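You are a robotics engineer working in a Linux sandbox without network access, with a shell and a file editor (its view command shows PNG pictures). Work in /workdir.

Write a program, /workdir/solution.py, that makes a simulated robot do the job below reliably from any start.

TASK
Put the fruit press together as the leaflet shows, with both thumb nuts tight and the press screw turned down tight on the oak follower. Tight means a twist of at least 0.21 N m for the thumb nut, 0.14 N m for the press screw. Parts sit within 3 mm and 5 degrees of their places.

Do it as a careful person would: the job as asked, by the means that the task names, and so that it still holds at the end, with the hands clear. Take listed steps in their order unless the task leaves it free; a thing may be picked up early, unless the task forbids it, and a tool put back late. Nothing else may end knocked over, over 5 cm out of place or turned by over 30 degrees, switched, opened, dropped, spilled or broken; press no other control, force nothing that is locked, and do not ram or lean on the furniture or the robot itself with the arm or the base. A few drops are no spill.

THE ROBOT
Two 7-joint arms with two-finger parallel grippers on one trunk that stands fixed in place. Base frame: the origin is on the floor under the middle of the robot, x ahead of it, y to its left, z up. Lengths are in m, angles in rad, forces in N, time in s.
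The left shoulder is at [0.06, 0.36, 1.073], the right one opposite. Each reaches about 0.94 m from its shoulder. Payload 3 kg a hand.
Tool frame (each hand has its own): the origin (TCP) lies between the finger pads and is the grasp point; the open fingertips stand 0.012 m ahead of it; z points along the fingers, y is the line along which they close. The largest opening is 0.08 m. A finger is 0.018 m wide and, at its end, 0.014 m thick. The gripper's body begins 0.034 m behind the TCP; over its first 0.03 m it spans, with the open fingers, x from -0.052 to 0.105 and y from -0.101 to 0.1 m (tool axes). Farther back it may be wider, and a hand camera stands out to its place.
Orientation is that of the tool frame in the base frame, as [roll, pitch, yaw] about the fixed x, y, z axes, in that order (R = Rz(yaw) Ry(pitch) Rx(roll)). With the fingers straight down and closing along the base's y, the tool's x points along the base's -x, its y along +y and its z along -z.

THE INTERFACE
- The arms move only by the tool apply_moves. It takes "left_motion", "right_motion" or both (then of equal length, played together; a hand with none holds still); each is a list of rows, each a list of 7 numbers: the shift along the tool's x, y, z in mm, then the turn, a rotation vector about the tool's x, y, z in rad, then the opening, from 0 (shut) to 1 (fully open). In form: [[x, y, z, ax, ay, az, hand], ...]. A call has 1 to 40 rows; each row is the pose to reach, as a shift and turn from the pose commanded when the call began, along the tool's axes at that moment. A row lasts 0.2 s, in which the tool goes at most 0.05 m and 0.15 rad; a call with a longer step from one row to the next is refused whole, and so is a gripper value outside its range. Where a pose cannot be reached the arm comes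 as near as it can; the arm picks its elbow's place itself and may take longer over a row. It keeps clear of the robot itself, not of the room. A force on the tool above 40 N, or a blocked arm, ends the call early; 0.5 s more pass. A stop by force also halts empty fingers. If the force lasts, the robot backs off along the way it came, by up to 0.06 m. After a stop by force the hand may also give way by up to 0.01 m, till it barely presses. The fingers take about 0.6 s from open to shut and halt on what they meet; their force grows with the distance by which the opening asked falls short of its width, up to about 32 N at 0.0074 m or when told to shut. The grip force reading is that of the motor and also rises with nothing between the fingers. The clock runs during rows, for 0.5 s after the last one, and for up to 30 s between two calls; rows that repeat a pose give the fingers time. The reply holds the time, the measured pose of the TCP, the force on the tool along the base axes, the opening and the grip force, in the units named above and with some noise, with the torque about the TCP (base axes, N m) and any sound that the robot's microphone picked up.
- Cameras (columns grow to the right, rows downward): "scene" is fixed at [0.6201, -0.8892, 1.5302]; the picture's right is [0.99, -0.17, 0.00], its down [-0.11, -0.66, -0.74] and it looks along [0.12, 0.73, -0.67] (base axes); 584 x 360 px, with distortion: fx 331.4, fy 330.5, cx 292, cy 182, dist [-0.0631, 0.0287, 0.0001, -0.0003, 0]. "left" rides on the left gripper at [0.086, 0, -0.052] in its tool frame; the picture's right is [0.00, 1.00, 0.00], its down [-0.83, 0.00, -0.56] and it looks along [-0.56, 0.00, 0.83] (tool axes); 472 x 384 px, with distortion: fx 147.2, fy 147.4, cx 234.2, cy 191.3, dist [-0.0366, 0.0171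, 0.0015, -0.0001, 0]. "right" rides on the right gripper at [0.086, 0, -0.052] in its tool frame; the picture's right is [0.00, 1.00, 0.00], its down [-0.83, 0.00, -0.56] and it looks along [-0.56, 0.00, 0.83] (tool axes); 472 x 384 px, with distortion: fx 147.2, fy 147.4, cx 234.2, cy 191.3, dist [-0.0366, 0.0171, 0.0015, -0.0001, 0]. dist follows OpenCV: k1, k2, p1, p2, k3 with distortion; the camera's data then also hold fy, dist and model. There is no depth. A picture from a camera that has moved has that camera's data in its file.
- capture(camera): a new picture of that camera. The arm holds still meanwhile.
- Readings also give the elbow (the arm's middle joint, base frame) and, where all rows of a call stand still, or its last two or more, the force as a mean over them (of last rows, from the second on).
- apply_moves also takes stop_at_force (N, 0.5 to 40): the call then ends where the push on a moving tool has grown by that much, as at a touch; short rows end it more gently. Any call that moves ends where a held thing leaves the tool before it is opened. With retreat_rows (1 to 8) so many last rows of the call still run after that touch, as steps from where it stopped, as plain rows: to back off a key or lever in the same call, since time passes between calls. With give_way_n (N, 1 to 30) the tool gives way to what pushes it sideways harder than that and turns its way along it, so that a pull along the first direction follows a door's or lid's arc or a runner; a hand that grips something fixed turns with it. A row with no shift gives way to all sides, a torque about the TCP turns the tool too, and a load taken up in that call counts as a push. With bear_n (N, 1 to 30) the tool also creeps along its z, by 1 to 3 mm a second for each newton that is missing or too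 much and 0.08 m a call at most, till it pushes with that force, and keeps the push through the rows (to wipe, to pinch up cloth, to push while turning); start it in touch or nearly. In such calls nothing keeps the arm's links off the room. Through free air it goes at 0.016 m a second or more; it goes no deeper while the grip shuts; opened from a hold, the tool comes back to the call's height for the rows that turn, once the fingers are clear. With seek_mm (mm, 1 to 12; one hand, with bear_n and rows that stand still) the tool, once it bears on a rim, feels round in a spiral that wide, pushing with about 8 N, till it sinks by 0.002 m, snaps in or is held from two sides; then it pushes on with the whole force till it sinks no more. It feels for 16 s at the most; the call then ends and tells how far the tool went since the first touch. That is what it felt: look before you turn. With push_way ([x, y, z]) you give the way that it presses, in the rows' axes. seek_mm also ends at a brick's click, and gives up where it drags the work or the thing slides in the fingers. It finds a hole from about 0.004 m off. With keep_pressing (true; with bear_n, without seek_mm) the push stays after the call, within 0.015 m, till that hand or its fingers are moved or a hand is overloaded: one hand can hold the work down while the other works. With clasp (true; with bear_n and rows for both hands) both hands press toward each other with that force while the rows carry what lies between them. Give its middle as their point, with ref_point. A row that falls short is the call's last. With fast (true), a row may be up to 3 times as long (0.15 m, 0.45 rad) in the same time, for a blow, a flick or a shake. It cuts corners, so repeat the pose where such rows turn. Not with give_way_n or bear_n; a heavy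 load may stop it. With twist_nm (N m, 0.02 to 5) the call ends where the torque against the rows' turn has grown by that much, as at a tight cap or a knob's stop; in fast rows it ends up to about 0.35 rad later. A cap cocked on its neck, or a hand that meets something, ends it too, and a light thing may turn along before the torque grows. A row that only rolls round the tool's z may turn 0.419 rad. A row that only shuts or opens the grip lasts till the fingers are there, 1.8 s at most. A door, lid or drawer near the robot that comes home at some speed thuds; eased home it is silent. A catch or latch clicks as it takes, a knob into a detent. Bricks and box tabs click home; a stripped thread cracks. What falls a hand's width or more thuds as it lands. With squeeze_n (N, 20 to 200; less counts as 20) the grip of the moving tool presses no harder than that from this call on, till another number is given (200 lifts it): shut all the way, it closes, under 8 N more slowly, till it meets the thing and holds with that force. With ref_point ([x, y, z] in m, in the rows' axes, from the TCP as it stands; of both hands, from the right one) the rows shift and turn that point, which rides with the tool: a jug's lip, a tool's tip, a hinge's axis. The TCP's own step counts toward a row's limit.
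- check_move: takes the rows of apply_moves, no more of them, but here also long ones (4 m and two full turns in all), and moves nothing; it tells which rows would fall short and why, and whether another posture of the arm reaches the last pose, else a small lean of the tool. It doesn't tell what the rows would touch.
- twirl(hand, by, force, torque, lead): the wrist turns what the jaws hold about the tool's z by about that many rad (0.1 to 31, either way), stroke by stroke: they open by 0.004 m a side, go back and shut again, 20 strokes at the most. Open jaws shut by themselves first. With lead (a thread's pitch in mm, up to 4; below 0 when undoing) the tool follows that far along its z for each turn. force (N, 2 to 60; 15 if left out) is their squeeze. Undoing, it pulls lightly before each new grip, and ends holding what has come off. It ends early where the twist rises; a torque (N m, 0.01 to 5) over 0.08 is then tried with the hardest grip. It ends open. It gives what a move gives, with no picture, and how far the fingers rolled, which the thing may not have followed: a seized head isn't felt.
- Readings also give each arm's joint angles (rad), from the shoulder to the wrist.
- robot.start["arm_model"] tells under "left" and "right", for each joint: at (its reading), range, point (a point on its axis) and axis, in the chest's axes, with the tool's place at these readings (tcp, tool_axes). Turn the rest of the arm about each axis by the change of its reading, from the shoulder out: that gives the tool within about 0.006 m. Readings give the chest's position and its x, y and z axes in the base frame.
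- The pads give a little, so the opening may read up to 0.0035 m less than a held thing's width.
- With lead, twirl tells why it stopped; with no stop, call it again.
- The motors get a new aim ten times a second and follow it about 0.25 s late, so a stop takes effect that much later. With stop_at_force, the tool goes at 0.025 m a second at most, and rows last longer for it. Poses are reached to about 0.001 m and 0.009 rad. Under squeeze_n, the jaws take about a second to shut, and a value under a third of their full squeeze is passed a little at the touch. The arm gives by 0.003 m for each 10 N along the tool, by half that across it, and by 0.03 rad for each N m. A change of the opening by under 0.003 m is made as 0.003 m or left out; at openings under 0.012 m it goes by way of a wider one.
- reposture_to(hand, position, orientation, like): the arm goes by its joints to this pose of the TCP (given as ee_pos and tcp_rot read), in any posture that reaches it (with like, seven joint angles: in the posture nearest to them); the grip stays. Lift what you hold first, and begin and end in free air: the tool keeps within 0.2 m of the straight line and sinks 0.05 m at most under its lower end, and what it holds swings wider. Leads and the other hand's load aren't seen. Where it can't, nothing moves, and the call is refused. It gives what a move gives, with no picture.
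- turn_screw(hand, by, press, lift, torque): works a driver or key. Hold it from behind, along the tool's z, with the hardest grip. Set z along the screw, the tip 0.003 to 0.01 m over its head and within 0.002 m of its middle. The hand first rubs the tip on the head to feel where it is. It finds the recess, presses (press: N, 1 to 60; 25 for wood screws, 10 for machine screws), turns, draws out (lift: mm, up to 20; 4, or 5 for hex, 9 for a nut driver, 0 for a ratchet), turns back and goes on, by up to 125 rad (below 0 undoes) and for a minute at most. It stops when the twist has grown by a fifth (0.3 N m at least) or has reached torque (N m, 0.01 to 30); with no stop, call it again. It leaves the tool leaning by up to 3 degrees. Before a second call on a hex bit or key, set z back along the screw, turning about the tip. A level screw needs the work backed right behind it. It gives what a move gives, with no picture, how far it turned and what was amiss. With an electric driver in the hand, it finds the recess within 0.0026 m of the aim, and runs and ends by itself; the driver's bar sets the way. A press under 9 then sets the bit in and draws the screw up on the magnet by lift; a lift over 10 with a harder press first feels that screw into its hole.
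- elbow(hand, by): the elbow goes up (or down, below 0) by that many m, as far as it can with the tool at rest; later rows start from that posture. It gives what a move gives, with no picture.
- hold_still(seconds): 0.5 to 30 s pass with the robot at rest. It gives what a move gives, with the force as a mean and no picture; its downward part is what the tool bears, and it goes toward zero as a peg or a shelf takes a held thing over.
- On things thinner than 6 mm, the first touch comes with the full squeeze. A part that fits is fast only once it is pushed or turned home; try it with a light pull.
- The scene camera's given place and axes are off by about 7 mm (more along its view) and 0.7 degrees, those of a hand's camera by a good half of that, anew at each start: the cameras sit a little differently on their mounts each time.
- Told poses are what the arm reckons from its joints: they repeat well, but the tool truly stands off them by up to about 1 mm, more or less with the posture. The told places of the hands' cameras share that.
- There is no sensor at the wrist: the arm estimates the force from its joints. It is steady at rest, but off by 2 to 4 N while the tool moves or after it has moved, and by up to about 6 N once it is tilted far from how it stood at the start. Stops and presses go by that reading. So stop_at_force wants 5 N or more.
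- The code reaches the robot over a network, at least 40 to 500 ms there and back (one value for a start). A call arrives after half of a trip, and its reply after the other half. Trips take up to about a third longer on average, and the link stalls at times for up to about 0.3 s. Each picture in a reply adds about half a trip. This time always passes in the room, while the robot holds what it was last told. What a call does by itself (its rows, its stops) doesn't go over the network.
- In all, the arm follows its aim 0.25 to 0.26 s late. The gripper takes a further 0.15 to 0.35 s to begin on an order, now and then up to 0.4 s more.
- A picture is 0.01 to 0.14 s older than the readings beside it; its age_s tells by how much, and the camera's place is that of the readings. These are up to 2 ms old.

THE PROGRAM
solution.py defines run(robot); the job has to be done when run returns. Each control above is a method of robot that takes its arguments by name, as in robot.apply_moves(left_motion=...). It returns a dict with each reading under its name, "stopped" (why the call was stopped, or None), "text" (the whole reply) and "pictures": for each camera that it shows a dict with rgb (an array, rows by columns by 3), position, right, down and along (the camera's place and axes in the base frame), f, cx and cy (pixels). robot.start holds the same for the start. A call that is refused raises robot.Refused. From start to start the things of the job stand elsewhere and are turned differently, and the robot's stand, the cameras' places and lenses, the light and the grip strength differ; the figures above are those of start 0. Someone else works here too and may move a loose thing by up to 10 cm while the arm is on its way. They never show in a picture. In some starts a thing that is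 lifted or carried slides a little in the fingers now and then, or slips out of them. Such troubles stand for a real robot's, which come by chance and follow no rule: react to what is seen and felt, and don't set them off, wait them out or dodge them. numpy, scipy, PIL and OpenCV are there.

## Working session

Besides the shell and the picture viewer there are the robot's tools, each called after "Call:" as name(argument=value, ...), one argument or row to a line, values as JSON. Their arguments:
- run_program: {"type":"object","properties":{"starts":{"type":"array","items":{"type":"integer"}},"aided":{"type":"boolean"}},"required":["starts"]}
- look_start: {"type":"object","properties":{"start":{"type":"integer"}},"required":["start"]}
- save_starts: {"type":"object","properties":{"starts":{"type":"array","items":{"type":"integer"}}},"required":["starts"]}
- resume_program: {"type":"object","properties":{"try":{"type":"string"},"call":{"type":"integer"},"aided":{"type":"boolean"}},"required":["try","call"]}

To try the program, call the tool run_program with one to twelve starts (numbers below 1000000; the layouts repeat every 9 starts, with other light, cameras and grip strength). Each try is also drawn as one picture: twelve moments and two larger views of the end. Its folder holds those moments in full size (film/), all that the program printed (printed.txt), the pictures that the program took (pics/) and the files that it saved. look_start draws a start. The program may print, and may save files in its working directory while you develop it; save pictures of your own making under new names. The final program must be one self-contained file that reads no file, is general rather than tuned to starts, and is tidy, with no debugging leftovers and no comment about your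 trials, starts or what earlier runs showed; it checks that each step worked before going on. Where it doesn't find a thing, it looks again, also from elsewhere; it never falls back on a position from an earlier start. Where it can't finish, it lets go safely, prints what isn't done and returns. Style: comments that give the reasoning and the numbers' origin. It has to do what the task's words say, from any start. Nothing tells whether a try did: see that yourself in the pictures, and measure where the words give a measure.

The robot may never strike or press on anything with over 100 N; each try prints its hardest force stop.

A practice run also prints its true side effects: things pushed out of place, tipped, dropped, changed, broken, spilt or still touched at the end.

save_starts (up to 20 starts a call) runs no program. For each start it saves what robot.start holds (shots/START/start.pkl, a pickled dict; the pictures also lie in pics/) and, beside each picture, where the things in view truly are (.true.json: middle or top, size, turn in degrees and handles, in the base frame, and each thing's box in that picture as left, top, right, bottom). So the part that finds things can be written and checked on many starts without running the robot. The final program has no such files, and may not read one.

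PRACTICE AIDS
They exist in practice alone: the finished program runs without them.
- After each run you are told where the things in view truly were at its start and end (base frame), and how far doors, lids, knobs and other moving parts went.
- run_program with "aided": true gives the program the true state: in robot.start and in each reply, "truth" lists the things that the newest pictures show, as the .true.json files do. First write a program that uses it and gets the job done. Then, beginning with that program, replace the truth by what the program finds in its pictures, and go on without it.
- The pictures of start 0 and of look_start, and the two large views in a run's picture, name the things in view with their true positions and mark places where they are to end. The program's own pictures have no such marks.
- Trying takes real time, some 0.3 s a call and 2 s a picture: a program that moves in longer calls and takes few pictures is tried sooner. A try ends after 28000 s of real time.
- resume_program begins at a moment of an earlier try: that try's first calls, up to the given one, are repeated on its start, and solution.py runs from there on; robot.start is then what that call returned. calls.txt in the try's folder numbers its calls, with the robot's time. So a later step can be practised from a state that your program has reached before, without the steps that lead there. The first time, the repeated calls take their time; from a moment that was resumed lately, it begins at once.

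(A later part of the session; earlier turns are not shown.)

View /workdir/tmp/a.png

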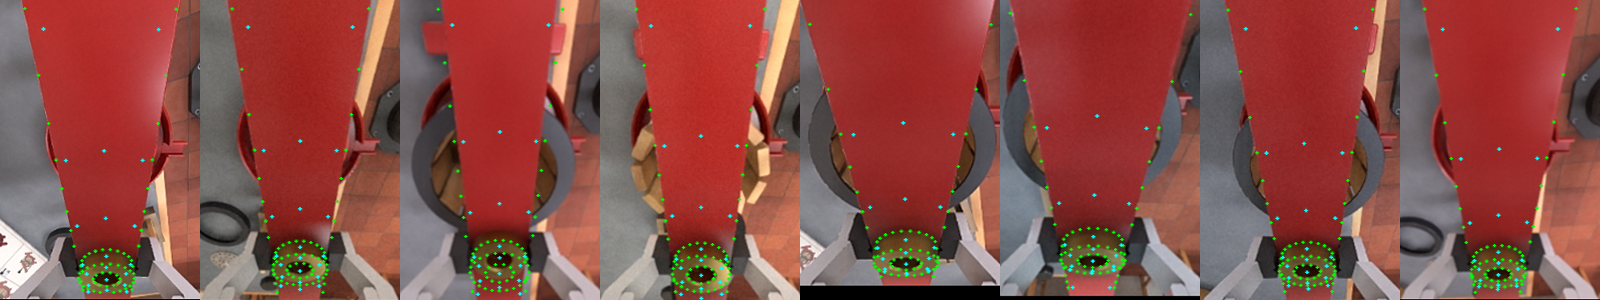

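```bash
cd /workdir; wc -l src/*; cat src/f_job.py
```

```text
   324 src/a_geometry.py
   183 src/b_parts.py
   351 src/c_vision.py
   190 src/d_arm.py
   373 src/e_bench.py
   572 src/f_job.py
  1993 total


# ----------------------------------------------------------------------------------------------
# The job
# ----------------------------------------------------------------------------------------------

# Where a part is tried, one after the other, if it comes down on a rim. The pictures are good to about
# 1.2 mm along the camera's view (x) and 0.7 mm across it, and the tightest fit leaves 0.5 mm all round.
TRIES = np.vstack([np.zeros((2, 3))] + [circle(0.0009 * ring, count=6 * ring) for ring in (1, 2, 3, 4)])
TRIES = TRIES[np.argsort(length(TRIES / (1.2, 0.7, 1)))[:44]]
SEATED = 0.0022  # a touch is good to about 1 mm, and the task allows 3 mm
ATTEMPTS = 15  # at one step; standing a fallen part up can take several


class Job:
    def __init__(self, robot):
        self.arms = [Arm(robot, 'left'), Arm(robot, 'right')]
        self.bench = Bench()
        self.busy = None  # the arm that is over the bench; the other one is parked
        self.plan = Plan()  # by which the last part was taken
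        self.trail = []  # that part, in the poses in which it has been or was to be
        self.base_lost = False  # whether the last picture failed to show the base
        self.dice = np.random.default_rng(0)  # so that a second attempt is not the same as the first
        self.steps = [('find the parts and draw the base within reach of both hands', self.prepare)]
        for name, kind in KINDS.items():
            count = len(kind.seats)
            for verb, step in [('put in', self.install)] + [('tighten', self.tighten)] * (kind.lead > 0):
                self.steps += [(f'{verb} {name} {k + 1} of {count}', partial(step, name, k)) for k in range(count)]

    def work(self):
        """Takes the steps in the leaflet's order, each till it tells that it is done."""
        while self.steps:
            task, step = self.steps[0]
            for _ in range(ATTEMPTS):
                try:
                    if step():
                        break
                except Mishap as mishap:
                    print(f'{task}: {mishap}')
            else:
                raise Trouble(f'{ATTEMPTS} attempts have failed')
            self.steps.pop(0)

    # Getting about

    def nearest_first(self, place):
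        return sorted(self.arms, key=lambda arm: arm.distance(place))

    def approach(self, arm, goal, opening=None):
        """Brings an arm as near to a stance as it can come; tells whether it got there."""
        if self.busy and (self.busy is not arm or (arm.swivel > 1.2 and not arm.load)):
            self.park(self.busy)
        self.busy = arm
        if self.cross(arm, goal, opening):
            return True
        # Rows can lead into a posture from which they get no further; parking undoes that.
        self.park(arm)
        return self.cross(arm, goal)

    def travel(self, arm, goal, opening=None):
        if not self.approach(arm, goal, opening):
            raise Mishap(f'the {arm.side} arm falls short')

    def park(self, arm):
        """Takes an arm aside, off the bench and out of the other one's way."""
        rest = np.r_[0.5, 0.5 * arm.sign, self.bench.height + 0.31, 0, 0, 0]
        if not self.cross(arm, rest) or arm.swivel > 0.6:
            arm.straighten(rest)

    def cross(self, arm, goal, opening=None):
        """Straight up, over all that stands near the way with 0.025 m to spare, and straight down.

        The fingers take a new opening only when they are up. Tells whether the arm got there.
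        """
        solid = np.vstack([BODY.corners, FINGERTIP * UP] + ([arm.load.skin] if arm.load else []))
        points, start, level = self.bench.points(), arm.aim, 0.0
        for stance in [start, *between(start, goal, 0.04)]:
            top = points[length((points - stance[:3])[:, :2]) < 0.18, 2].max(initial=self.bench.height)
            level = max(level, top + 0.025 + stance[2] - carry(tool_pose(stance), solid)[:, 2].min())

        def way(*corners):
            return [arm.within_reach(stance) for a, b in zip(corners, corners[1:]) if length(b - a)
                    for stance in between(a, b, 0.036)]

        climb, drop = max(0, level - start[2]), max(0, level - goal[2])
        upward = way(start, raised(start, min(climb, 0.012)), raised(start, climb))
        onward = way(raised(start, climb), raised(goal, drop), goal)[:-1]
        if opening not in (None, arm.opening):
            if upward:
                arm.go(*upward, step=0.048)
            upward, arm.opening = [], opening
        return arm.go(*upward, *onward, goal, step=0.048)

    def look_round(self, place, height):
        """Pictures of a place from three sides, with the hand at a height over the bench or as little higher as it must."""
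        arm, views = self.nearest_first(place)[0], []
        relief = Relief(self.bench.height, self.bench.things, 0.03)
        solid = np.vstack([BODY.skin, finger_shape(FULL_OPENING).skin])
        for turn in 1.4, -0.2, -1.8:
            yaw = arm.easy_yaw(place) + arm.sign * turn
            stance = np.r_[(place - 0.02 * heading(yaw))[:2], self.bench.height + height, yaw, 0, 0]
            while relief.clearance(carry(tool_pose(arm.within_reach(stance)), solid)) < 0.02:
                stance = raised(stance, 0.01)
            self.approach(arm, arm.within_reach(stance), FULL_OPENING)
            views.append(arm.look())
        return views

    # Making ready

    def prepare(self):
        self.bench = bench = Bench()
        overviews = []
        for arm in self.arms:
            arm.opening = FULL_OPENING
            arm.go(raised(arm.aim, max(0, bench.height + 0.25 - arm.aim[2])),
                   np.r_[0.62, 0.36 * arm.sign, bench.height + 0.31, 0, 0, 0])
            overviews.append(arm.look())
        self.park(self.arms[1])
        # The base is looked for wherever both hands could get at it.
        shared = np.array([0.76, 0, bench.height])
        closer = (view for y in (0.15, -0.15) for view in self.look_round(shared + (0, y, 0), 0.27))
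        if not any(bench.find('base', [view], shared, (0.22, 0.35)) for view in chain(overviews, closer)):
            raise Mishap('the base is not to be seen')
        bench.find_front(overviews)
        sights = {}
        for arm in self.arms:
            sights[arm] = self.sight_base(arm)
            self.approach(arm, np.r_[0.76, bench.base.place[1] + 0.38 * arm.sign, bench.height + 0.26, 0, 0, 0])
            overviews.append(arm.look())
        arm = self.nearest_first(bench.base.place)[0]
        self.touch_well(arm)
        for views in sights.values():
            self.calibrate(views, 0)
        for name in ON_BENCH:
            bench.find(name, overviews, carry(bench.front, (0.19, bench.base.place[1], 0)), (0.24, 0.6))
        self.draw_base(arm)
        return True

    def sight_base(self, arm):
        """Four pictures of the base, with the hand turned and leant, show how its camera sits."""
        base, views = self.bench.base, []
        ahead = arm.azimuth(base.place)
        for turn, lean, back in (1.2, 0.3, 0.03), (0, 0, 0.07), (-1.4, 0, 0.06), (0, -0.25, 0.1):
            place = base.place - back * heading(ahead) + 0.255 * UP
            self.approach(arm, arm.within_reach(np.r_[place, ahead + arm.sign * turn, lean * heading(ahead)[:2]]))
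            views.append(arm.look())
        base.pose = match(views, base, [], 0.02, 0.1)[0]
        self.calibrate(views, 0.01)
        if min(score([view], base, []) for view in views) < 1.4 * FOUND:
            arm.eye.correction = np.eye(4)
            raise Mishap('the pictures of the base do not agree')
        return views

    def calibrate(self, views, height_spread):
        """The spreads of the camera are those that the task gives for a hand camera."""
        base = self.bench.base
        base.pose = fit(views, base, [], (0.01, 0.01, height_spread, 0, 0, 0.05),
                        eye_spread=(0.005, 0.005, 0.007, 0.008, 0.008, 0.008), reaches=(8, 6, 4, 3, 2, 1.5, 1.5))
        self.bench.height = base.place[2]

    def touch_well(self, arm):
        """Pictures give the height to 2 mm, a touch of the well's floor to a fraction of that."""
        base = self.bench.base
        yaw = np.arctan(base.pose[1, 0] / base.pose[0, 0])
        floor = np.r_[base.place + (-0.03, 0, WELL_FLOOR + FINGERTIP), yaw, 0, 0]
        self.travel(arm, raised(floor, 0.035), 0.0)
        if not arm.feel(raised(floor, -0.008), floor[2], floor[2] - 0.005) or abs(arm.pose[2, 3] - floor[2]) > 0.006:
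            raise Mishap('the floor of the base is not where the pictures show it')
        self.bench.set_height(self.bench.height + arm.pose[2, 3] - floor[2])
        arm.go(np.r_[floor[:2], arm.pose[2, 3] + 0.005, floor[3:]])

    def draw_base(self, arm):
        """With the fingers in the well, slides the base till each hand can stand upright over its axis.

        That is so within 0.77 m of the shoulder. The feet, 0.084 m long either way, stay on the bench.
        """
        bench, base = self.bench, self.bench.base
        others = cKDTree(np.vstack([thing.skin for thing in bench.apart_from(base)] + [np.zeros(3)]))

        def worth(shift):
            room = min(others.query(base.skin[::3] + share * shift, distance_upper_bound=0.02)[0].min() for share in (0.3, 0.6, 1))
            if shift.any() and (bench.depth(base.place + shift) < 0.095 or room < 0.008):
                return -np.inf
            return -max(0.72, *(each.distance(base.place + shift) for each in self.arms)) - 0.1 * length(shift)

        shift, _ = best_of([np.array([-x, x * slant, 0]) for x in np.arange(0, 0.2, 0.01) for slant in (0, -0.15, 0.15)], worth)
        if shift.any():
            # The fingers meet the wall 0.046 m from the axis, and under the 30 N of the pull they lag by 0.01 m.
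            start = np.r_[(base.place + 0.036 * unit(shift))[:2], arm.aim[2:]]
            end = start + np.r_[shift + 0.02 * unit(shift), 0, 0, 0]
            arm.go(start)
            arm.play(between(start, end, 0.0018))
            arm.go(arm.aim - np.r_[0.03 * unit(shift), 0, 0, 0], step=0.01)
            base.pose = shifted(base.pose, np.r_[(arm.aim - start)[:2], 0] + 0.01 * unit(shift))
        arm.go(raised(arm.aim, 0.1))
        arm.set_fingers(FULL_OPENING)
        if not bench.follow(base, [arm.look()]):
            raise Mishap('the base is not to be seen after the pull')

    # Finding a part and a way to take it

    def seek(self, name):
        """Looks for the missing parts of a kind: first where the last one has been, then along the bench."""
        bench = self.bench
        sweep = [carry(bench.front, (0.18, bench.base.place[1] + y, 0)) for y in (0, 0.25, 0.5, -0.25, -0.5)]
        for place in [trace.middle for trace in self.trail] + sweep:
            views = self.look_round(place, 0.24)
            bench.refresh(views, place)
            while bench.lacks(name):
                part, worth = bench.hunt(name, views, place, 0.2, *(trace for trace in self.trail if trace.name == name))
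                if worth > STILL_THERE:
                    # From close by, the part is confirmed and shows which way up it is.
                    height = part.skin[:, 2].max() - bench.height + 0.04 + 0.3 * np.ptp(part.skin, axis=0).max()
                    part, worth = bench.hunt(name, self.look_round(part.middle, height), part.middle, 0.02, part)
                if worth < FOUND:
                    break
                part = bench.adopt(part)
                if part in bench.base.riders:
                    self.press_home(part)
            else:
                return

    def choose(self, part):
        """The plan that brings a part to a free seat: to the one that suits it best as against the
        part that lies farthest from it, which is likely the other arm's."""
        bench = self.bench

        def plan_for(part, seat):
            return next(filter(None, (plan_seat(arm, bench, part, seat) for arm in self.nearest_first(part.place))), Plan())

        rival = max([part, *bench.loose(part.name)], key=lambda other: length(other.place - part.place))
        plans = filter(None, (plan_for(part, seat) for holder, seat in bench.vacancies(part.name) if holder is bench.base))
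        if self.nearest_first(rival.place) == self.nearest_first(part.place):
            # The tightest seat is best filled while its neighbours are empty.
            return min(plans, key=lambda plan: plan.mark, default=Plan())
        return max(plans, key=lambda plan: plan.mark - max(-3, plan_for(rival, plan.goal).mark), default=Plan())

    def plan_move(self, part, moves=2):
        """The plan that stands a part up or lays it elsewhere, so that one grip brings it to its seat
        after so many moves at the most."""
        bench = self.bench
        plans = [laid for arm in self.arms for plan in pinches(arm, bench, part) for laid in lies(bench, plan)]
        plans.sort(key=lambda plan: self.dice.normal(-plan.mark, 0.15))
        for plan in plans[:2] + plans[2:30:7]:
            for landing in islice(landings(bench, plan), 8):
                laid = righted(part.at(landing.goal))
                if self.choose(laid) or (moves > 1 and laid.tilt > 1 and self.plan_move(laid, moves - 1)):
                    return landing
        return Plan()

    def plan_clearing(self, part):
        """The plan that takes a seated stave out again, when another has fallen between them."""
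        bench = self.bench
        if part.name != 'stave' or length((part.middle - bench.base.place)[:2]) > ROD_SPAN:
            return Plan()
        nearest = sorted(bench.seated('stave'), key=lambda stave: length(stave.middle - part.middle))
        return next(filter(None, map(self.plan_move, nearest)), Plan())

    def plan_drag(self, part):
        """The plan that slides a part to where a hand can take it, or else nearer and into the open."""
        bench = self.bench
        plans = [plan for arm in self.arms for plan in slides(arm, bench, part) if plan]
        plans.sort(key=lambda plan: self.dice.normal(-plan.mark, 0.15))
        for plan in plans[:30]:
            if any(any(pinches(arm, bench, part.at(plan.goal))) for arm in self.arms):
                return plan
        if not plans:
            raise Trouble(f'the {part.name} is out of reach')
        return plans[0]

    # Handling a part

    def check_place(self, arm, part):
        """Looks whether a part, or the holder that it stands in, is still where it was. Where others hide it
        from here, the grip has to tell."""
        bench, views, middle = self.bench, [arm.look()], part.middle
        thing = bench.holder_of(part) or part
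        if thing is bench.base:
            self.check_base(views, part.place)
        elif bench.in_sight(thing, views) and not bench.follow(thing, views):
            bench.remove(thing)
            raise Mishap(f'the {thing.name} is no longer where it was')
        if length(part.middle - middle) > 0.012:
            raise Mishap(f'the {thing.name} has been moved')
        if thing is not part:
            bench.turn_in_berth(part, views)

    def drag(self, plan):
        """Slides a part under the shut fingers, whose rubber grips better than the bench."""
        arm, part = plan.arm, plan.part
        stance = arm.stance_for(part.pose @ plan.grip)
        self.trail = [part.at(plan.goal)]
        self.travel(arm, raised(stance, 0.04), 0.0)
        self.check_place(arm, part)
        self.bench.remove(part)
        arm.feel(raised(stance, -0.003), stance[2])
        arm.rub(arm.aim + stance_of(plan.goal @ plan.grip, stance[3]) - stance)
        arm.go(raised(arm.aim, 0.05))

    def take(self, plan):
        """Looks at a part from just above, grips it and checks the grip."""
        arm, part = plan.arm, plan.part
        self.plan, self.trail = plan, [part]
        pose = part.pose @ plan.grip
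        # The hand comes down between the planes of its pads, from where the fingertips clear the part.
        way = UP - pose[:3, 1] * pose[2, 1]
        clear = np.r_[way / way[2] * (part.skin[:, 2].max() + FINGERTIP + 0.005 - pose[2, 3]), 0, 0, 0]
        self.travel(arm, raised(arm.stance_for(pose) + clear, 0.02), plan.opening)
        self.check_place(arm, part)
        stance = stance_of(part.pose @ plan.grip, arm.aim[3]) - arm.drift
        arm.go(stance + clear)
        self.bench.remove(part)
        if not arm.feel(stance, force=10) or arm.pose[2, 3] < stance[2] + 0.003:
            arm.set_fingers(0.0)
        if abs(arm.width - plan.width) > 0.004:
            arm.set_fingers(plan.opening)
            arm.go(raised(stance + clear, 0.02))
            raise Mishap(f'the fingers did not close on the {part.name}')
        arm.load, arm.load_width = part.at(inverse(plan.grip)), arm.width

    def let_go(self, arm):
        arm.load = None
        arm.set_fingers(self.plan.opening)

    def set_down(self, arm, pose):
        """Puts the part in hand down on the bench, and leaves it to be looked at anew."""
        part = arm.load.at(pose)
        self.trail.insert(0, part)
        self.travel(arm, raised(arm.stance_to_hold(pose), 0.045))
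        self.measure_load(arm, [arm.look()])
        stance = stance_of(pose @ inverse(arm.load.pose), arm.aim[3]) - arm.drift
        arm.go(raised(stance, 0.04))
        arm.feel(raised(stance, -0.004), stance[2])
        self.let_go(arm)
        arm.go(raised(arm.aim, max(0, part.skin[:, 2].max() - arm.aim[2]) + 0.035))

    def put_back(self):
        if self.plan and self.plan.arm.load:
            self.set_down(self.plan.arm, self.plan.part.pose)

    def measure_load(self, arm, views):
        """Sees how the part sits in the fingers: about 1 mm to either side, and lower if it has slid."""
        held, pads, others = arm.held, arm.pose @ PADS, self.bench.things
        poses = variants(held.pose, frame(yaw=bearing(pads[:3, 1])),
                         [0], span(0.003, 0.0005), np.arange(0, -0.014, -0.0005), [0], [0], [0])
        shifts = poses[:, :3, 3] - held.place
        marks = scores(views, [view.visible(held, others) for view in views], poses) - (length(shifts[:, :2]) / 0.007) ** 2
        # The picture's own error reaches 2.5 mm, and a rounded edge may show anywhere on its rounding.
        if -shifts[marks.argmax(), 2] > 0.0026 + held.shape.bevel:
            held = held.at(poses[marks.argmax()])
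        arm.load.pose = inverse(arm.pose) @ fit(views, held, others, (0.0007, 0.0003, 0.0003, 0.003, 0.005, 0.003), pads)

    def measure_pivot(self, arm):
        """Sees and returns how far the part has turned between the pads since it was last measured."""
        view, pads, angles = arm.look(), arm.pose @ PADS, span(0.12, 0.002)
        poses = variants(arm.held.pose, pads, [0], [0], [0], [0], angles, [0])
        best = scores([view], [view.visible(arm.held, [])], poses).argmax()
        arm.load.pose = inverse(arm.pose) @ poses[best]
        return angles[best]

    def check_base(self, views, place, *held):
        """Brings the base's pose up to date, most exactly at one place."""
        bench, base = self.bench, self.bench.base
        whole, others = base.laden(), [*bench.apart_from(base), *held]
        pose = fit(views, whole, others, (0.0015, 0.0015, 0, 0, 0, 0.002), frame(place), reaches=(4, 3, 2, 1.5))
        self.base_lost = False
        if score(views, whole.at(pose), others) > STILL_THERE:
            base.move_to(pose)
        elif not bench.follow(base, views):
            self.base_lost = True
            raise Mishap('the base is not to be seen')

    # Putting a part in

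    def hover(self, arm, seat):
        """Brings the part in hand over its seat. As part and base are then measured in one picture,
        the camera's and the arm's errors drop out."""
        seated = arm.load.at(self.bench.base.pose @ seat)
        self.trail.append(seated)
        self.travel(arm, raised(arm.stance_to_hold(seated.pose), KINDS[seated.name].entry + 0.018))
        views = [arm.look()]
        self.measure_load(arm, views)
        self.check_base(views, arm.held.place, arm.held)

    def lower(self, arm, seat):
        """Lets the part in hand down till the other parts guide it; returns its height over the seat."""
        kind, base = KINDS[arm.load.name], self.bench.base

        def stance(height, aside=0):
            return arm.stance_to_hold(shifted(base.pose @ seat, height * UP + aside))

        def height():
            return (arm.held.pose - base.pose @ seat)[2, 3]

        self.hover(arm, seat)
        tries = list(carry(frame(yaw=arm.aim[3]), TRIES))
        while tries:
            start = min(height(), kind.entry + 0.006)
            # A stave halts once more over its socket, for a picture from close by.
            goal = kind.mouth + 0.006 if start > kind.mouth + 0.03 else kind.last - 0.003
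            arm.go(stance(start, tries[0]) - arm.drift)
            touched = arm.feel(raised(arm.aim, goal - start), *(stance(z)[2] for z in (kind.entry, kind.mouth, kind.last)))
            if height() < kind.guided:
                return height()
            if touched or goal < kind.mouth:
                arm.go(raised(arm.aim, max(kind.mouth - height(), 0) + 0.006))
                tries.pop(0)
            if tries and not tries[0].any():
                self.check_base([arm.look()], arm.held.place, arm.held)
        raise Mishap(f'the {arm.load.name} does not go in')

    def lower_bar(self, arm, seat):
        """Works the bar down both rods, past their tops and their shoulders; returns its height over the seat.

        If one end alone is caught, that is not felt: the bar pivots in the pads, and would jam at 0.09 rad.
        So it goes only 4 mm past each ledge, and a picture tells whether both ends have followed.
        """
        kind, base, holes = KINDS['crossbar'], self.bench.base, circle(ROD_SPAN, count=2)

        def offsets():
            return carry(inverse(base.pose @ seat) @ arm.held.pose, holes) - holes

        def stance(ends):
            turn = np.cross((1, 0, 0), ends[0] - ends[1]) / (2 * ROD_SPAN)
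            return arm.stance_to_hold(base.pose @ seat @ frame(ends.mean(0), turn=turn))

        if arm.held.tilt > 0.03:
            # It may hang on one rod, from which it only comes off when level.
            level = arm.held.resting(-UP, carry(arm.held.pose, holes)[:, 2].max())
            arm.go(arm.stance_to_hold(level.pose), step=0.001)
        self.hover(arm, seat)
        aims, pivot = np.zeros((2, 3)), 0.0
        for ledge in kind.entry, kind.mouth:
            below = (ledge - 0.004) * UP
            for aside in TRIES:
                ends = offsets()
                caught = ends[:, 2] > ledge - 0.002
                aims = aims if caught.all() else ends * (1, 1, 0)
                if not caught.any() or abs(pivot) > 0.2:
                    break
                if caught.all():
                    arm.go(stance(aims + aside + (ends[:, 2].max() + 0.003) * UP))
                    arm.feel(stance(aims + aside + below), stance(aims + below)[2])
                else:
                    # The caught end is rubbed to and fro while it is pressed level with the other.
                    shares = np.linspace(0, 1, 37)[:, None, None]
                    rubs = caught[:, None] * (0.002, 0.0035, 0) * np.sin(TURN * shares * (2, 3, 0))
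                    arm.play([stance(step) for step in ends + shares * (aims + below - ends) + rubs])
                pivot += self.measure_pivot(arm)
            if offsets()[:, 2].max() > ledge - 0.002:
                raise Mishap('the crossbar does not go on')
        arm.feel(stance(aims - 0.003 * UP), stance(aims)[2])
        return offsets()[:, 2].max()

    def touch(self, spot, rise):
        """Presses the shut fingers down toward a spot with 20 N; returns how far above it they are held up."""
        for arm in self.nearest_first(spot):
            site = Site(arm, self.bench, spot, rise)
            pose, mark = best_of(fingertip_poses(arm, spot, (0, 0.1, 0.2, 0.3), ANY_YAW), lambda pose: site.rate(pose) - 30 * pose[2, 2])
            if np.isfinite(mark):
                stance = arm.stance_for(pose)
                self.travel(arm, raised(stance, rise), 0.0)
                arm.feel(raised(stance, -0.012), *stance[2] + np.arange(-0.012, rise, 0.01), force=20)
                return arm.pose[2, 3] - stance[2]
        raise Trouble('the press is out of reach')

    def press_home(self, part):
        """Presses a part without a thread onto its seat, round and round its pressing spots, till it is felt there."""
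        kind, heights = KINDS[part.name], []
        if kind.lead or not len(kind.tops):
            return
        for spot in list(carry(part.pose, kind.tops)) * len(kind.tops):
            heights.append(self.touch(spot, min(kind.guided, 0.015) + 0.006))
            if len(heights) >= len(kind.tops) and np.abs(heights[-len(kind.tops):]).max() < SEATED:
                return
        self.give_up_seat(part)

    def give_up_seat(self, part):
        """Leaves a part that is not where it was put to be looked for anew."""
        self.bench.remove(part)
        self.trail.insert(0, part)
        raise Mishap(f'the {part.name} is not on its seat')

    def put_in(self, plan):
        bench, name, kind = self.bench, plan.part.name, KINDS[plan.part.name]
        seat = inverse(bench.base.pose) @ plan.goal
        self.take(plan)
        height = (self.lower_bar if kind.shape is BAR else self.lower)(plan.arm, seat)
        self.let_go(plan.arm)
        pose = shifted(bench.base.pose @ seat, kind.last * UP if kind.lead else 0 * UP)
        part = bench.add(Thing(name, kind.shape, pose), bench.base)
        if abs(height) > SEATED:
            self.press_home(part)
        self.trail = []

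    def install(self, name, index):
        """Puts one more part of a kind on the base, or makes a move toward that; tells whether it is on."""
        bench = self.bench
        self.put_back()
        if self.base_lost:
            self.check_base(self.look_round(bench.base.place, 0.3), bench.base.place)
        if bench.lacks(name) and (self.trail or not bench.loose(name)):
            self.seek(name)
        if len(bench.seated(name)) > index:
            return True
        # Fallen parts come first, as they may lie on others. The holders are emptied from the left.
        parts = sorted(bench.loose(name), key=lambda part: (1, -part.place[1]) if bench.holder_of(part)
                       else (0, length(part.middle - bench.base.place)))
        if not parts:
            raise Trouble(f'no {name} is to be seen')
        for part in parts:
            if plan := self.choose(part):
                self.put_in(plan)
                break
            if plan := self.plan_move(part) or self.plan_clearing(part):
                self.take(plan)
                self.set_down(plan.arm, plan.goal)
                break
        else:
            self.drag(self.plan_drag(parts[0]))
        return len(bench.seated(name)) > index

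    def tighten(self, name, index):
        """Screws a part down till the twist stops the fingers, tries it once more, and feels that it is on its seat."""
        bench, kind = self.bench, KINDS[name]
        if not self.install(name, len(kind.seats) - 1):
            return False
        part = bench.seated(name)[index]
        arm = self.nearest_first(part.place)[0]
        site = Site(arm, bench, part.place, 0.03)
        grip, mark = best_of([grip_at(kind.floor, yaw, 0, 0) for yaw in kind.yaws], lambda grip: site.rate(part.pose @ grip))
        if not np.isfinite(mark):
            raise Trouble(f'no hand can stand upright over the {name}')
        rest = part.place[2] - bench.height - kind.seats[0][2, 3]  # of the way down to its seat
        self.travel(arm, raised(arm.stance_for(part.pose @ grip), 0.035), kind.opening)
        views = [arm.look()]
        self.check_base(views, part.place)
        if bench.turn_in_berth(part, views) < STILL_THERE:
            self.give_up_seat(part)
        # The fingertips keep 2 mm more from the bar than from the bench, as the tool may outrun the thread.
        stance = raised(stance_of(part.pose @ grip, arm.aim[3]), 0.002)
        arm.go(raised(stance, 0.027) - arm.drift)
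        arm.feel(stance - arm.drift, force=10)
        # Either thread has six turns at most. The wrist only estimates the torque, so it is asked for more
        # than the task's. The hand creeps by up to 0.5 mm a stroke, so it is set back after every four.
        for angle in range(11, 80, 11):
            if arm.twirl(11, kind.torque + 0.1, kind.lead):
                break
            arm.go(raised(np.r_[stance[:3], arm.aim[3], 0, 0], -min(rest, kind.lead / 1000 * angle / TURN)))
        # The check asks no more than a weak grip can hold. The fingers end a little wider than what they turned.
        tight = arm.twirl(1, kind.torque + 0.04, kind.lead) and arm.width > kind.width
        height = self.touch(carry(part.pose, kind.tops[0]) - rest * UP, kind.last + 0.008)
        part.pose = shifted(part.pose, (max(height, 0) - rest) * UP)
        if not tight or abs(height) > SEATED:
            raise Mishap(f'the {name} is not tight on its seat')
        return True

    def clear_away(self):
        self.put_back()
        for arm in self.arms:
            self.park(arm)


def run(robot):
    job = Job(robot)
    for stage in job.work, job.clear_away:
        try:
            stage()
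        except (Mishap, Trouble, robot.Refused) as trouble:
            print(f'Stopped: {trouble}.')
    if job.steps:
        print('Not done: ' + '; '.join(task for task, _ in job.steps) + '.')
```

```bash
cd /workdir; cat src/d_arm.py
```

```text
# ----------------------------------------------------------------------------------------------
# The arms. A stance is [x, y, z, yaw, lean toward x, lean toward y]: unlike a pose, it tells which
# way round the wrist is wound. At yaw 0 the camera is on the robot's side of the fingers.
# ----------------------------------------------------------------------------------------------

FULL_OPENING, FINGERTIP = 0.08, 0.012


class Mishap(Exception):
    """Something went wrong that another attempt may mend."""


class Trouble(Exception):
    """The job cannot be finished."""


def tool_pose(stance):
    return frame(stance[:3], turn=(stance[5], -stance[4], 0)) @ frame(yaw=stance[3]) @ FINGERS_DOWN


def stance_of(pose, near_yaw):
    fingers = pose[:3, 2]
    lean = unit(fingers[:2]) * np.arctan2(length(fingers[:2]), -fingers[2])
    yaw = bearing(-(frame(turn=(-lean[1], lean[0], 0)) @ pose)[:3, 0])
    return np.r_[pose[:3, 3], yaw + TURN * np.round((near_yaw - yaw) / TURN), lean]


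def raised(stance, by):
    return stance + np.r_[0, 0, by, 0, 0, 0]


def between(start, end, step):
    """The stances of the rows from one stance to another; a row may turn by 0.15 rad at most."""
    change = end - start
    count = int(np.ceil(max(length(change[:3]) / step, (abs(change[3]) + length(change[4:])) / 0.14, 1)))
    return [start + change * k / count for k in range(1, count + 1)]


class Arm:
    """One arm, its camera, and the part that it holds."""

    def __init__(self, robot, side):
        self.robot, self.side, self.reply = robot, side, robot.start
        self.sign = 1 if side == 'left' else -1
        self.shoulder = np.add(robot.start['chest position'], (0.06, 0.36 * self.sign, 0))
        self.eye = Eye()
        self.opening = min(self.width, FULL_OPENING)
        self.load = None  # the part in the fingers, with its pose in the tool frame
        self.load_width = 0.0
        self.adopt_reading()

    @property
    def pose(self):
        turn = Rotation.from_euler('xyz', self.reply[f'{self.side}_tcp_rot']).as_rotvec()
        return frame(self.reply[f'{self.side}_ee_pos'], turn=turn)

    @property
    def width(self):
        return self.reply[f'{self.side}_gripper_width']

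    @property
    def held(self):
        return self.load.at(self.pose @ self.load.pose)

    @property
    def drift(self):
        """How far the tool stands from where it was told to."""
        return stance_of(self.pose, self.aim[3]) - self.aim

    @property
    def swivel(self):
        """How far the upper arm is turned about itself; rows let that creep up till the shoulder is at its stop."""
        return abs(self.reply[f'{self.side}_joint angles'][2])

    def adopt_reading(self):
        """Rows count from the pose last commanded, which is kept in aim; after a halt that is the pose read."""
        wrist = self.reply[f'{self.side}_joint angles'][6]
        self.aim = stance_of(self.pose, self.azimuth(self.pose[:3, 3]) + self.sign * wrist)

    def azimuth(self, place):
        return bearing(place[:3] - self.shoulder)

    def distance(self, place):
        return length((place[:3] - self.shoulder)[:2])

    def easy_yaw(self, place):
        """The yaw at which the last joint is in the middle of its range of 2.86 rad either way."""
        return self.azimuth(place) - self.sign * TURN / 8

    def stance_for(self, pose):
        return stance_of(pose, self.easy_yaw(pose[:3, 3]))

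    def stance_to_hold(self, pose):
        return self.stance_for(pose @ inverse(self.load.pose))

    def knuckle(self, pose):
        """The pose of the sixth joint: 0.207 m behind the TCP, and 0.088 m aside toward the shoulder."""
        wrist, fingers = pose[:3, 3] - 0.207 * pose[:3, 2], pose[:3, 2]
        axis = unit(np.cross(fingers, self.shoulder - wrist))
        aside = np.cross(axis, fingers)
        return np.vstack([np.c_[fingers, aside, axis, wrist + 0.088 * aside], [0, 0, 0, 1]])

    def slack(self, pose):
        """The reach to spare: stretched, the arm holds that joint 0.719 m out, of which 0.01 m are not used."""
        return 0.709 - length(self.knuckle(pose)[:3, 3] - self.shoulder)

    def within_reach(self, stance):
        """The stance, drawn toward the shoulder as far as need be."""
        for _ in range(4):
            short = max(0.0, -self.slack(tool_pose(stance)))
            stance = stance - np.r_[short * heading(self.azimuth(stance)), 0, 0, 0]
        return stance

    def play(self, stances, **options):
        """Plays rows through these stances; returns why they were stopped, or None."""
        while stances:
            # A call takes 40 rows, and a rotation vector tells less than half a turn.
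            turned = [abs(s[3] - self.aim[3]) + length(s[4:] - self.aim[4:]) for s in stances[:40]]
            count = next((k for k, turn in enumerate(turned) if turn > 2.8), len(turned))
            moves = [inverse(tool_pose(self.aim)) @ tool_pose(stance) for stance in stances[:count]]
            rows = [np.r_[1000 * move[:3, 3], Rotation.from_matrix(move[:3, :3]).as_rotvec(),
                          self.opening / FULL_OPENING].tolist() for move in moves]
            self.reply = self.robot.apply_moves(**{f'{self.side}_motion': rows}, **options)
            stopped, start = self.reply['stopped'], self.aim
            self.aim, stances = stances[count - 1], stances[count:]
            if stopped and "row's line" in stopped:
                way = unit((self.aim - start)[:3])
                self.aim = self.aim + np.r_[way * (way @ self.drift[:3]), 0, 0, 0]
            elif stopped:
                self.adopt_reading()
            if self.load and self.width < self.load_width - 0.005:
                name, self.load = self.load.name, None
                raise Mishap(f'the {name} slipped out of the fingers')
            if stopped:
                return stopped
        return None

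    def go(self, *path, step=0.04):
        """Moves through free air and tells whether it got there. The repeated last row lets the arm settle."""
        stances = [self.aim]
        for stance in path:
            stances += between(stances[-1], stance, step)
        stopped = self.play(stances[1:] + stances[-1:])
        if stopped:
            raise Mishap(f'the {self.side} hand was stopped on its way: {stopped}')
        short = max(length(self.drift[:3]) / 0.002, length(self.drift[3:]) / 0.02)
        if short > 1:
            self.adopt_reading()
        return short < 3

    def feel(self, goal, *careful, force=7):
        """Goes down till it touches or arrives; tells whether it touched. A stop comes 0.25 s late, so within
        4 mm of the heights given as careful the rows are 1.5 mm long, which adds 6 N at most."""
        stances, start = [], self.aim
        drop, gone = start[2] - goal[2], 0.0
        while gone < drop:
            near = any(-0.004 < start[2] - gone - height < 0.008 for height in careful)
            gone = min(drop, gone + (0.0015 if near else 0.005))
            stances.append(start + (goal - start) * gone / drop)
        return self.play(stances, stop_at_force=force) is not None

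    def rub(self, goal):
        """Moves sideways while bearing down with 8 N."""
        down = (-tool_pose(self.aim)[2, :3]).tolist()
        self.play([self.aim] * 4 + between(self.aim, goal, 0.003), bear_n=8, push_way=down)
        self.adopt_reading()

    def straighten(self, goal):
        """Goes by the joints to an upright stance at yaw 0, with the elbow up as it is when the robot starts."""
        turn = -self.sign * float(self.azimuth(goal))
        self.reply = self.robot.reposture_to(hand=self.side, position=goal[:3].tolist(), orientation=[np.pi, 0, np.pi],
                                             like=[turn, 0, 0, 2.2, 0, 1, turn])
        self.adopt_reading()

    def set_fingers(self, opening):
        self.opening = opening
        self.play([self.aim])

    def twirl(self, by, torque, lead):
        """Screws in what is between the fingers, which end open; tells whether the torque was reached."""
        self.reply = self.robot.twirl(hand=self.side, by=by, force=60, torque=torque, lead=lead)
        self.opening = min(self.width, FULL_OPENING)
        self.adopt_reading()
        return 'torque asked for' in (self.reply['stopped'] or '')

    def look(self):
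        picture = self.robot.capture(camera=self.side)['pictures'][self.side]
        return View(picture, self.eye, Thing('fingers', finger_shape(self.width), self.pose))
```

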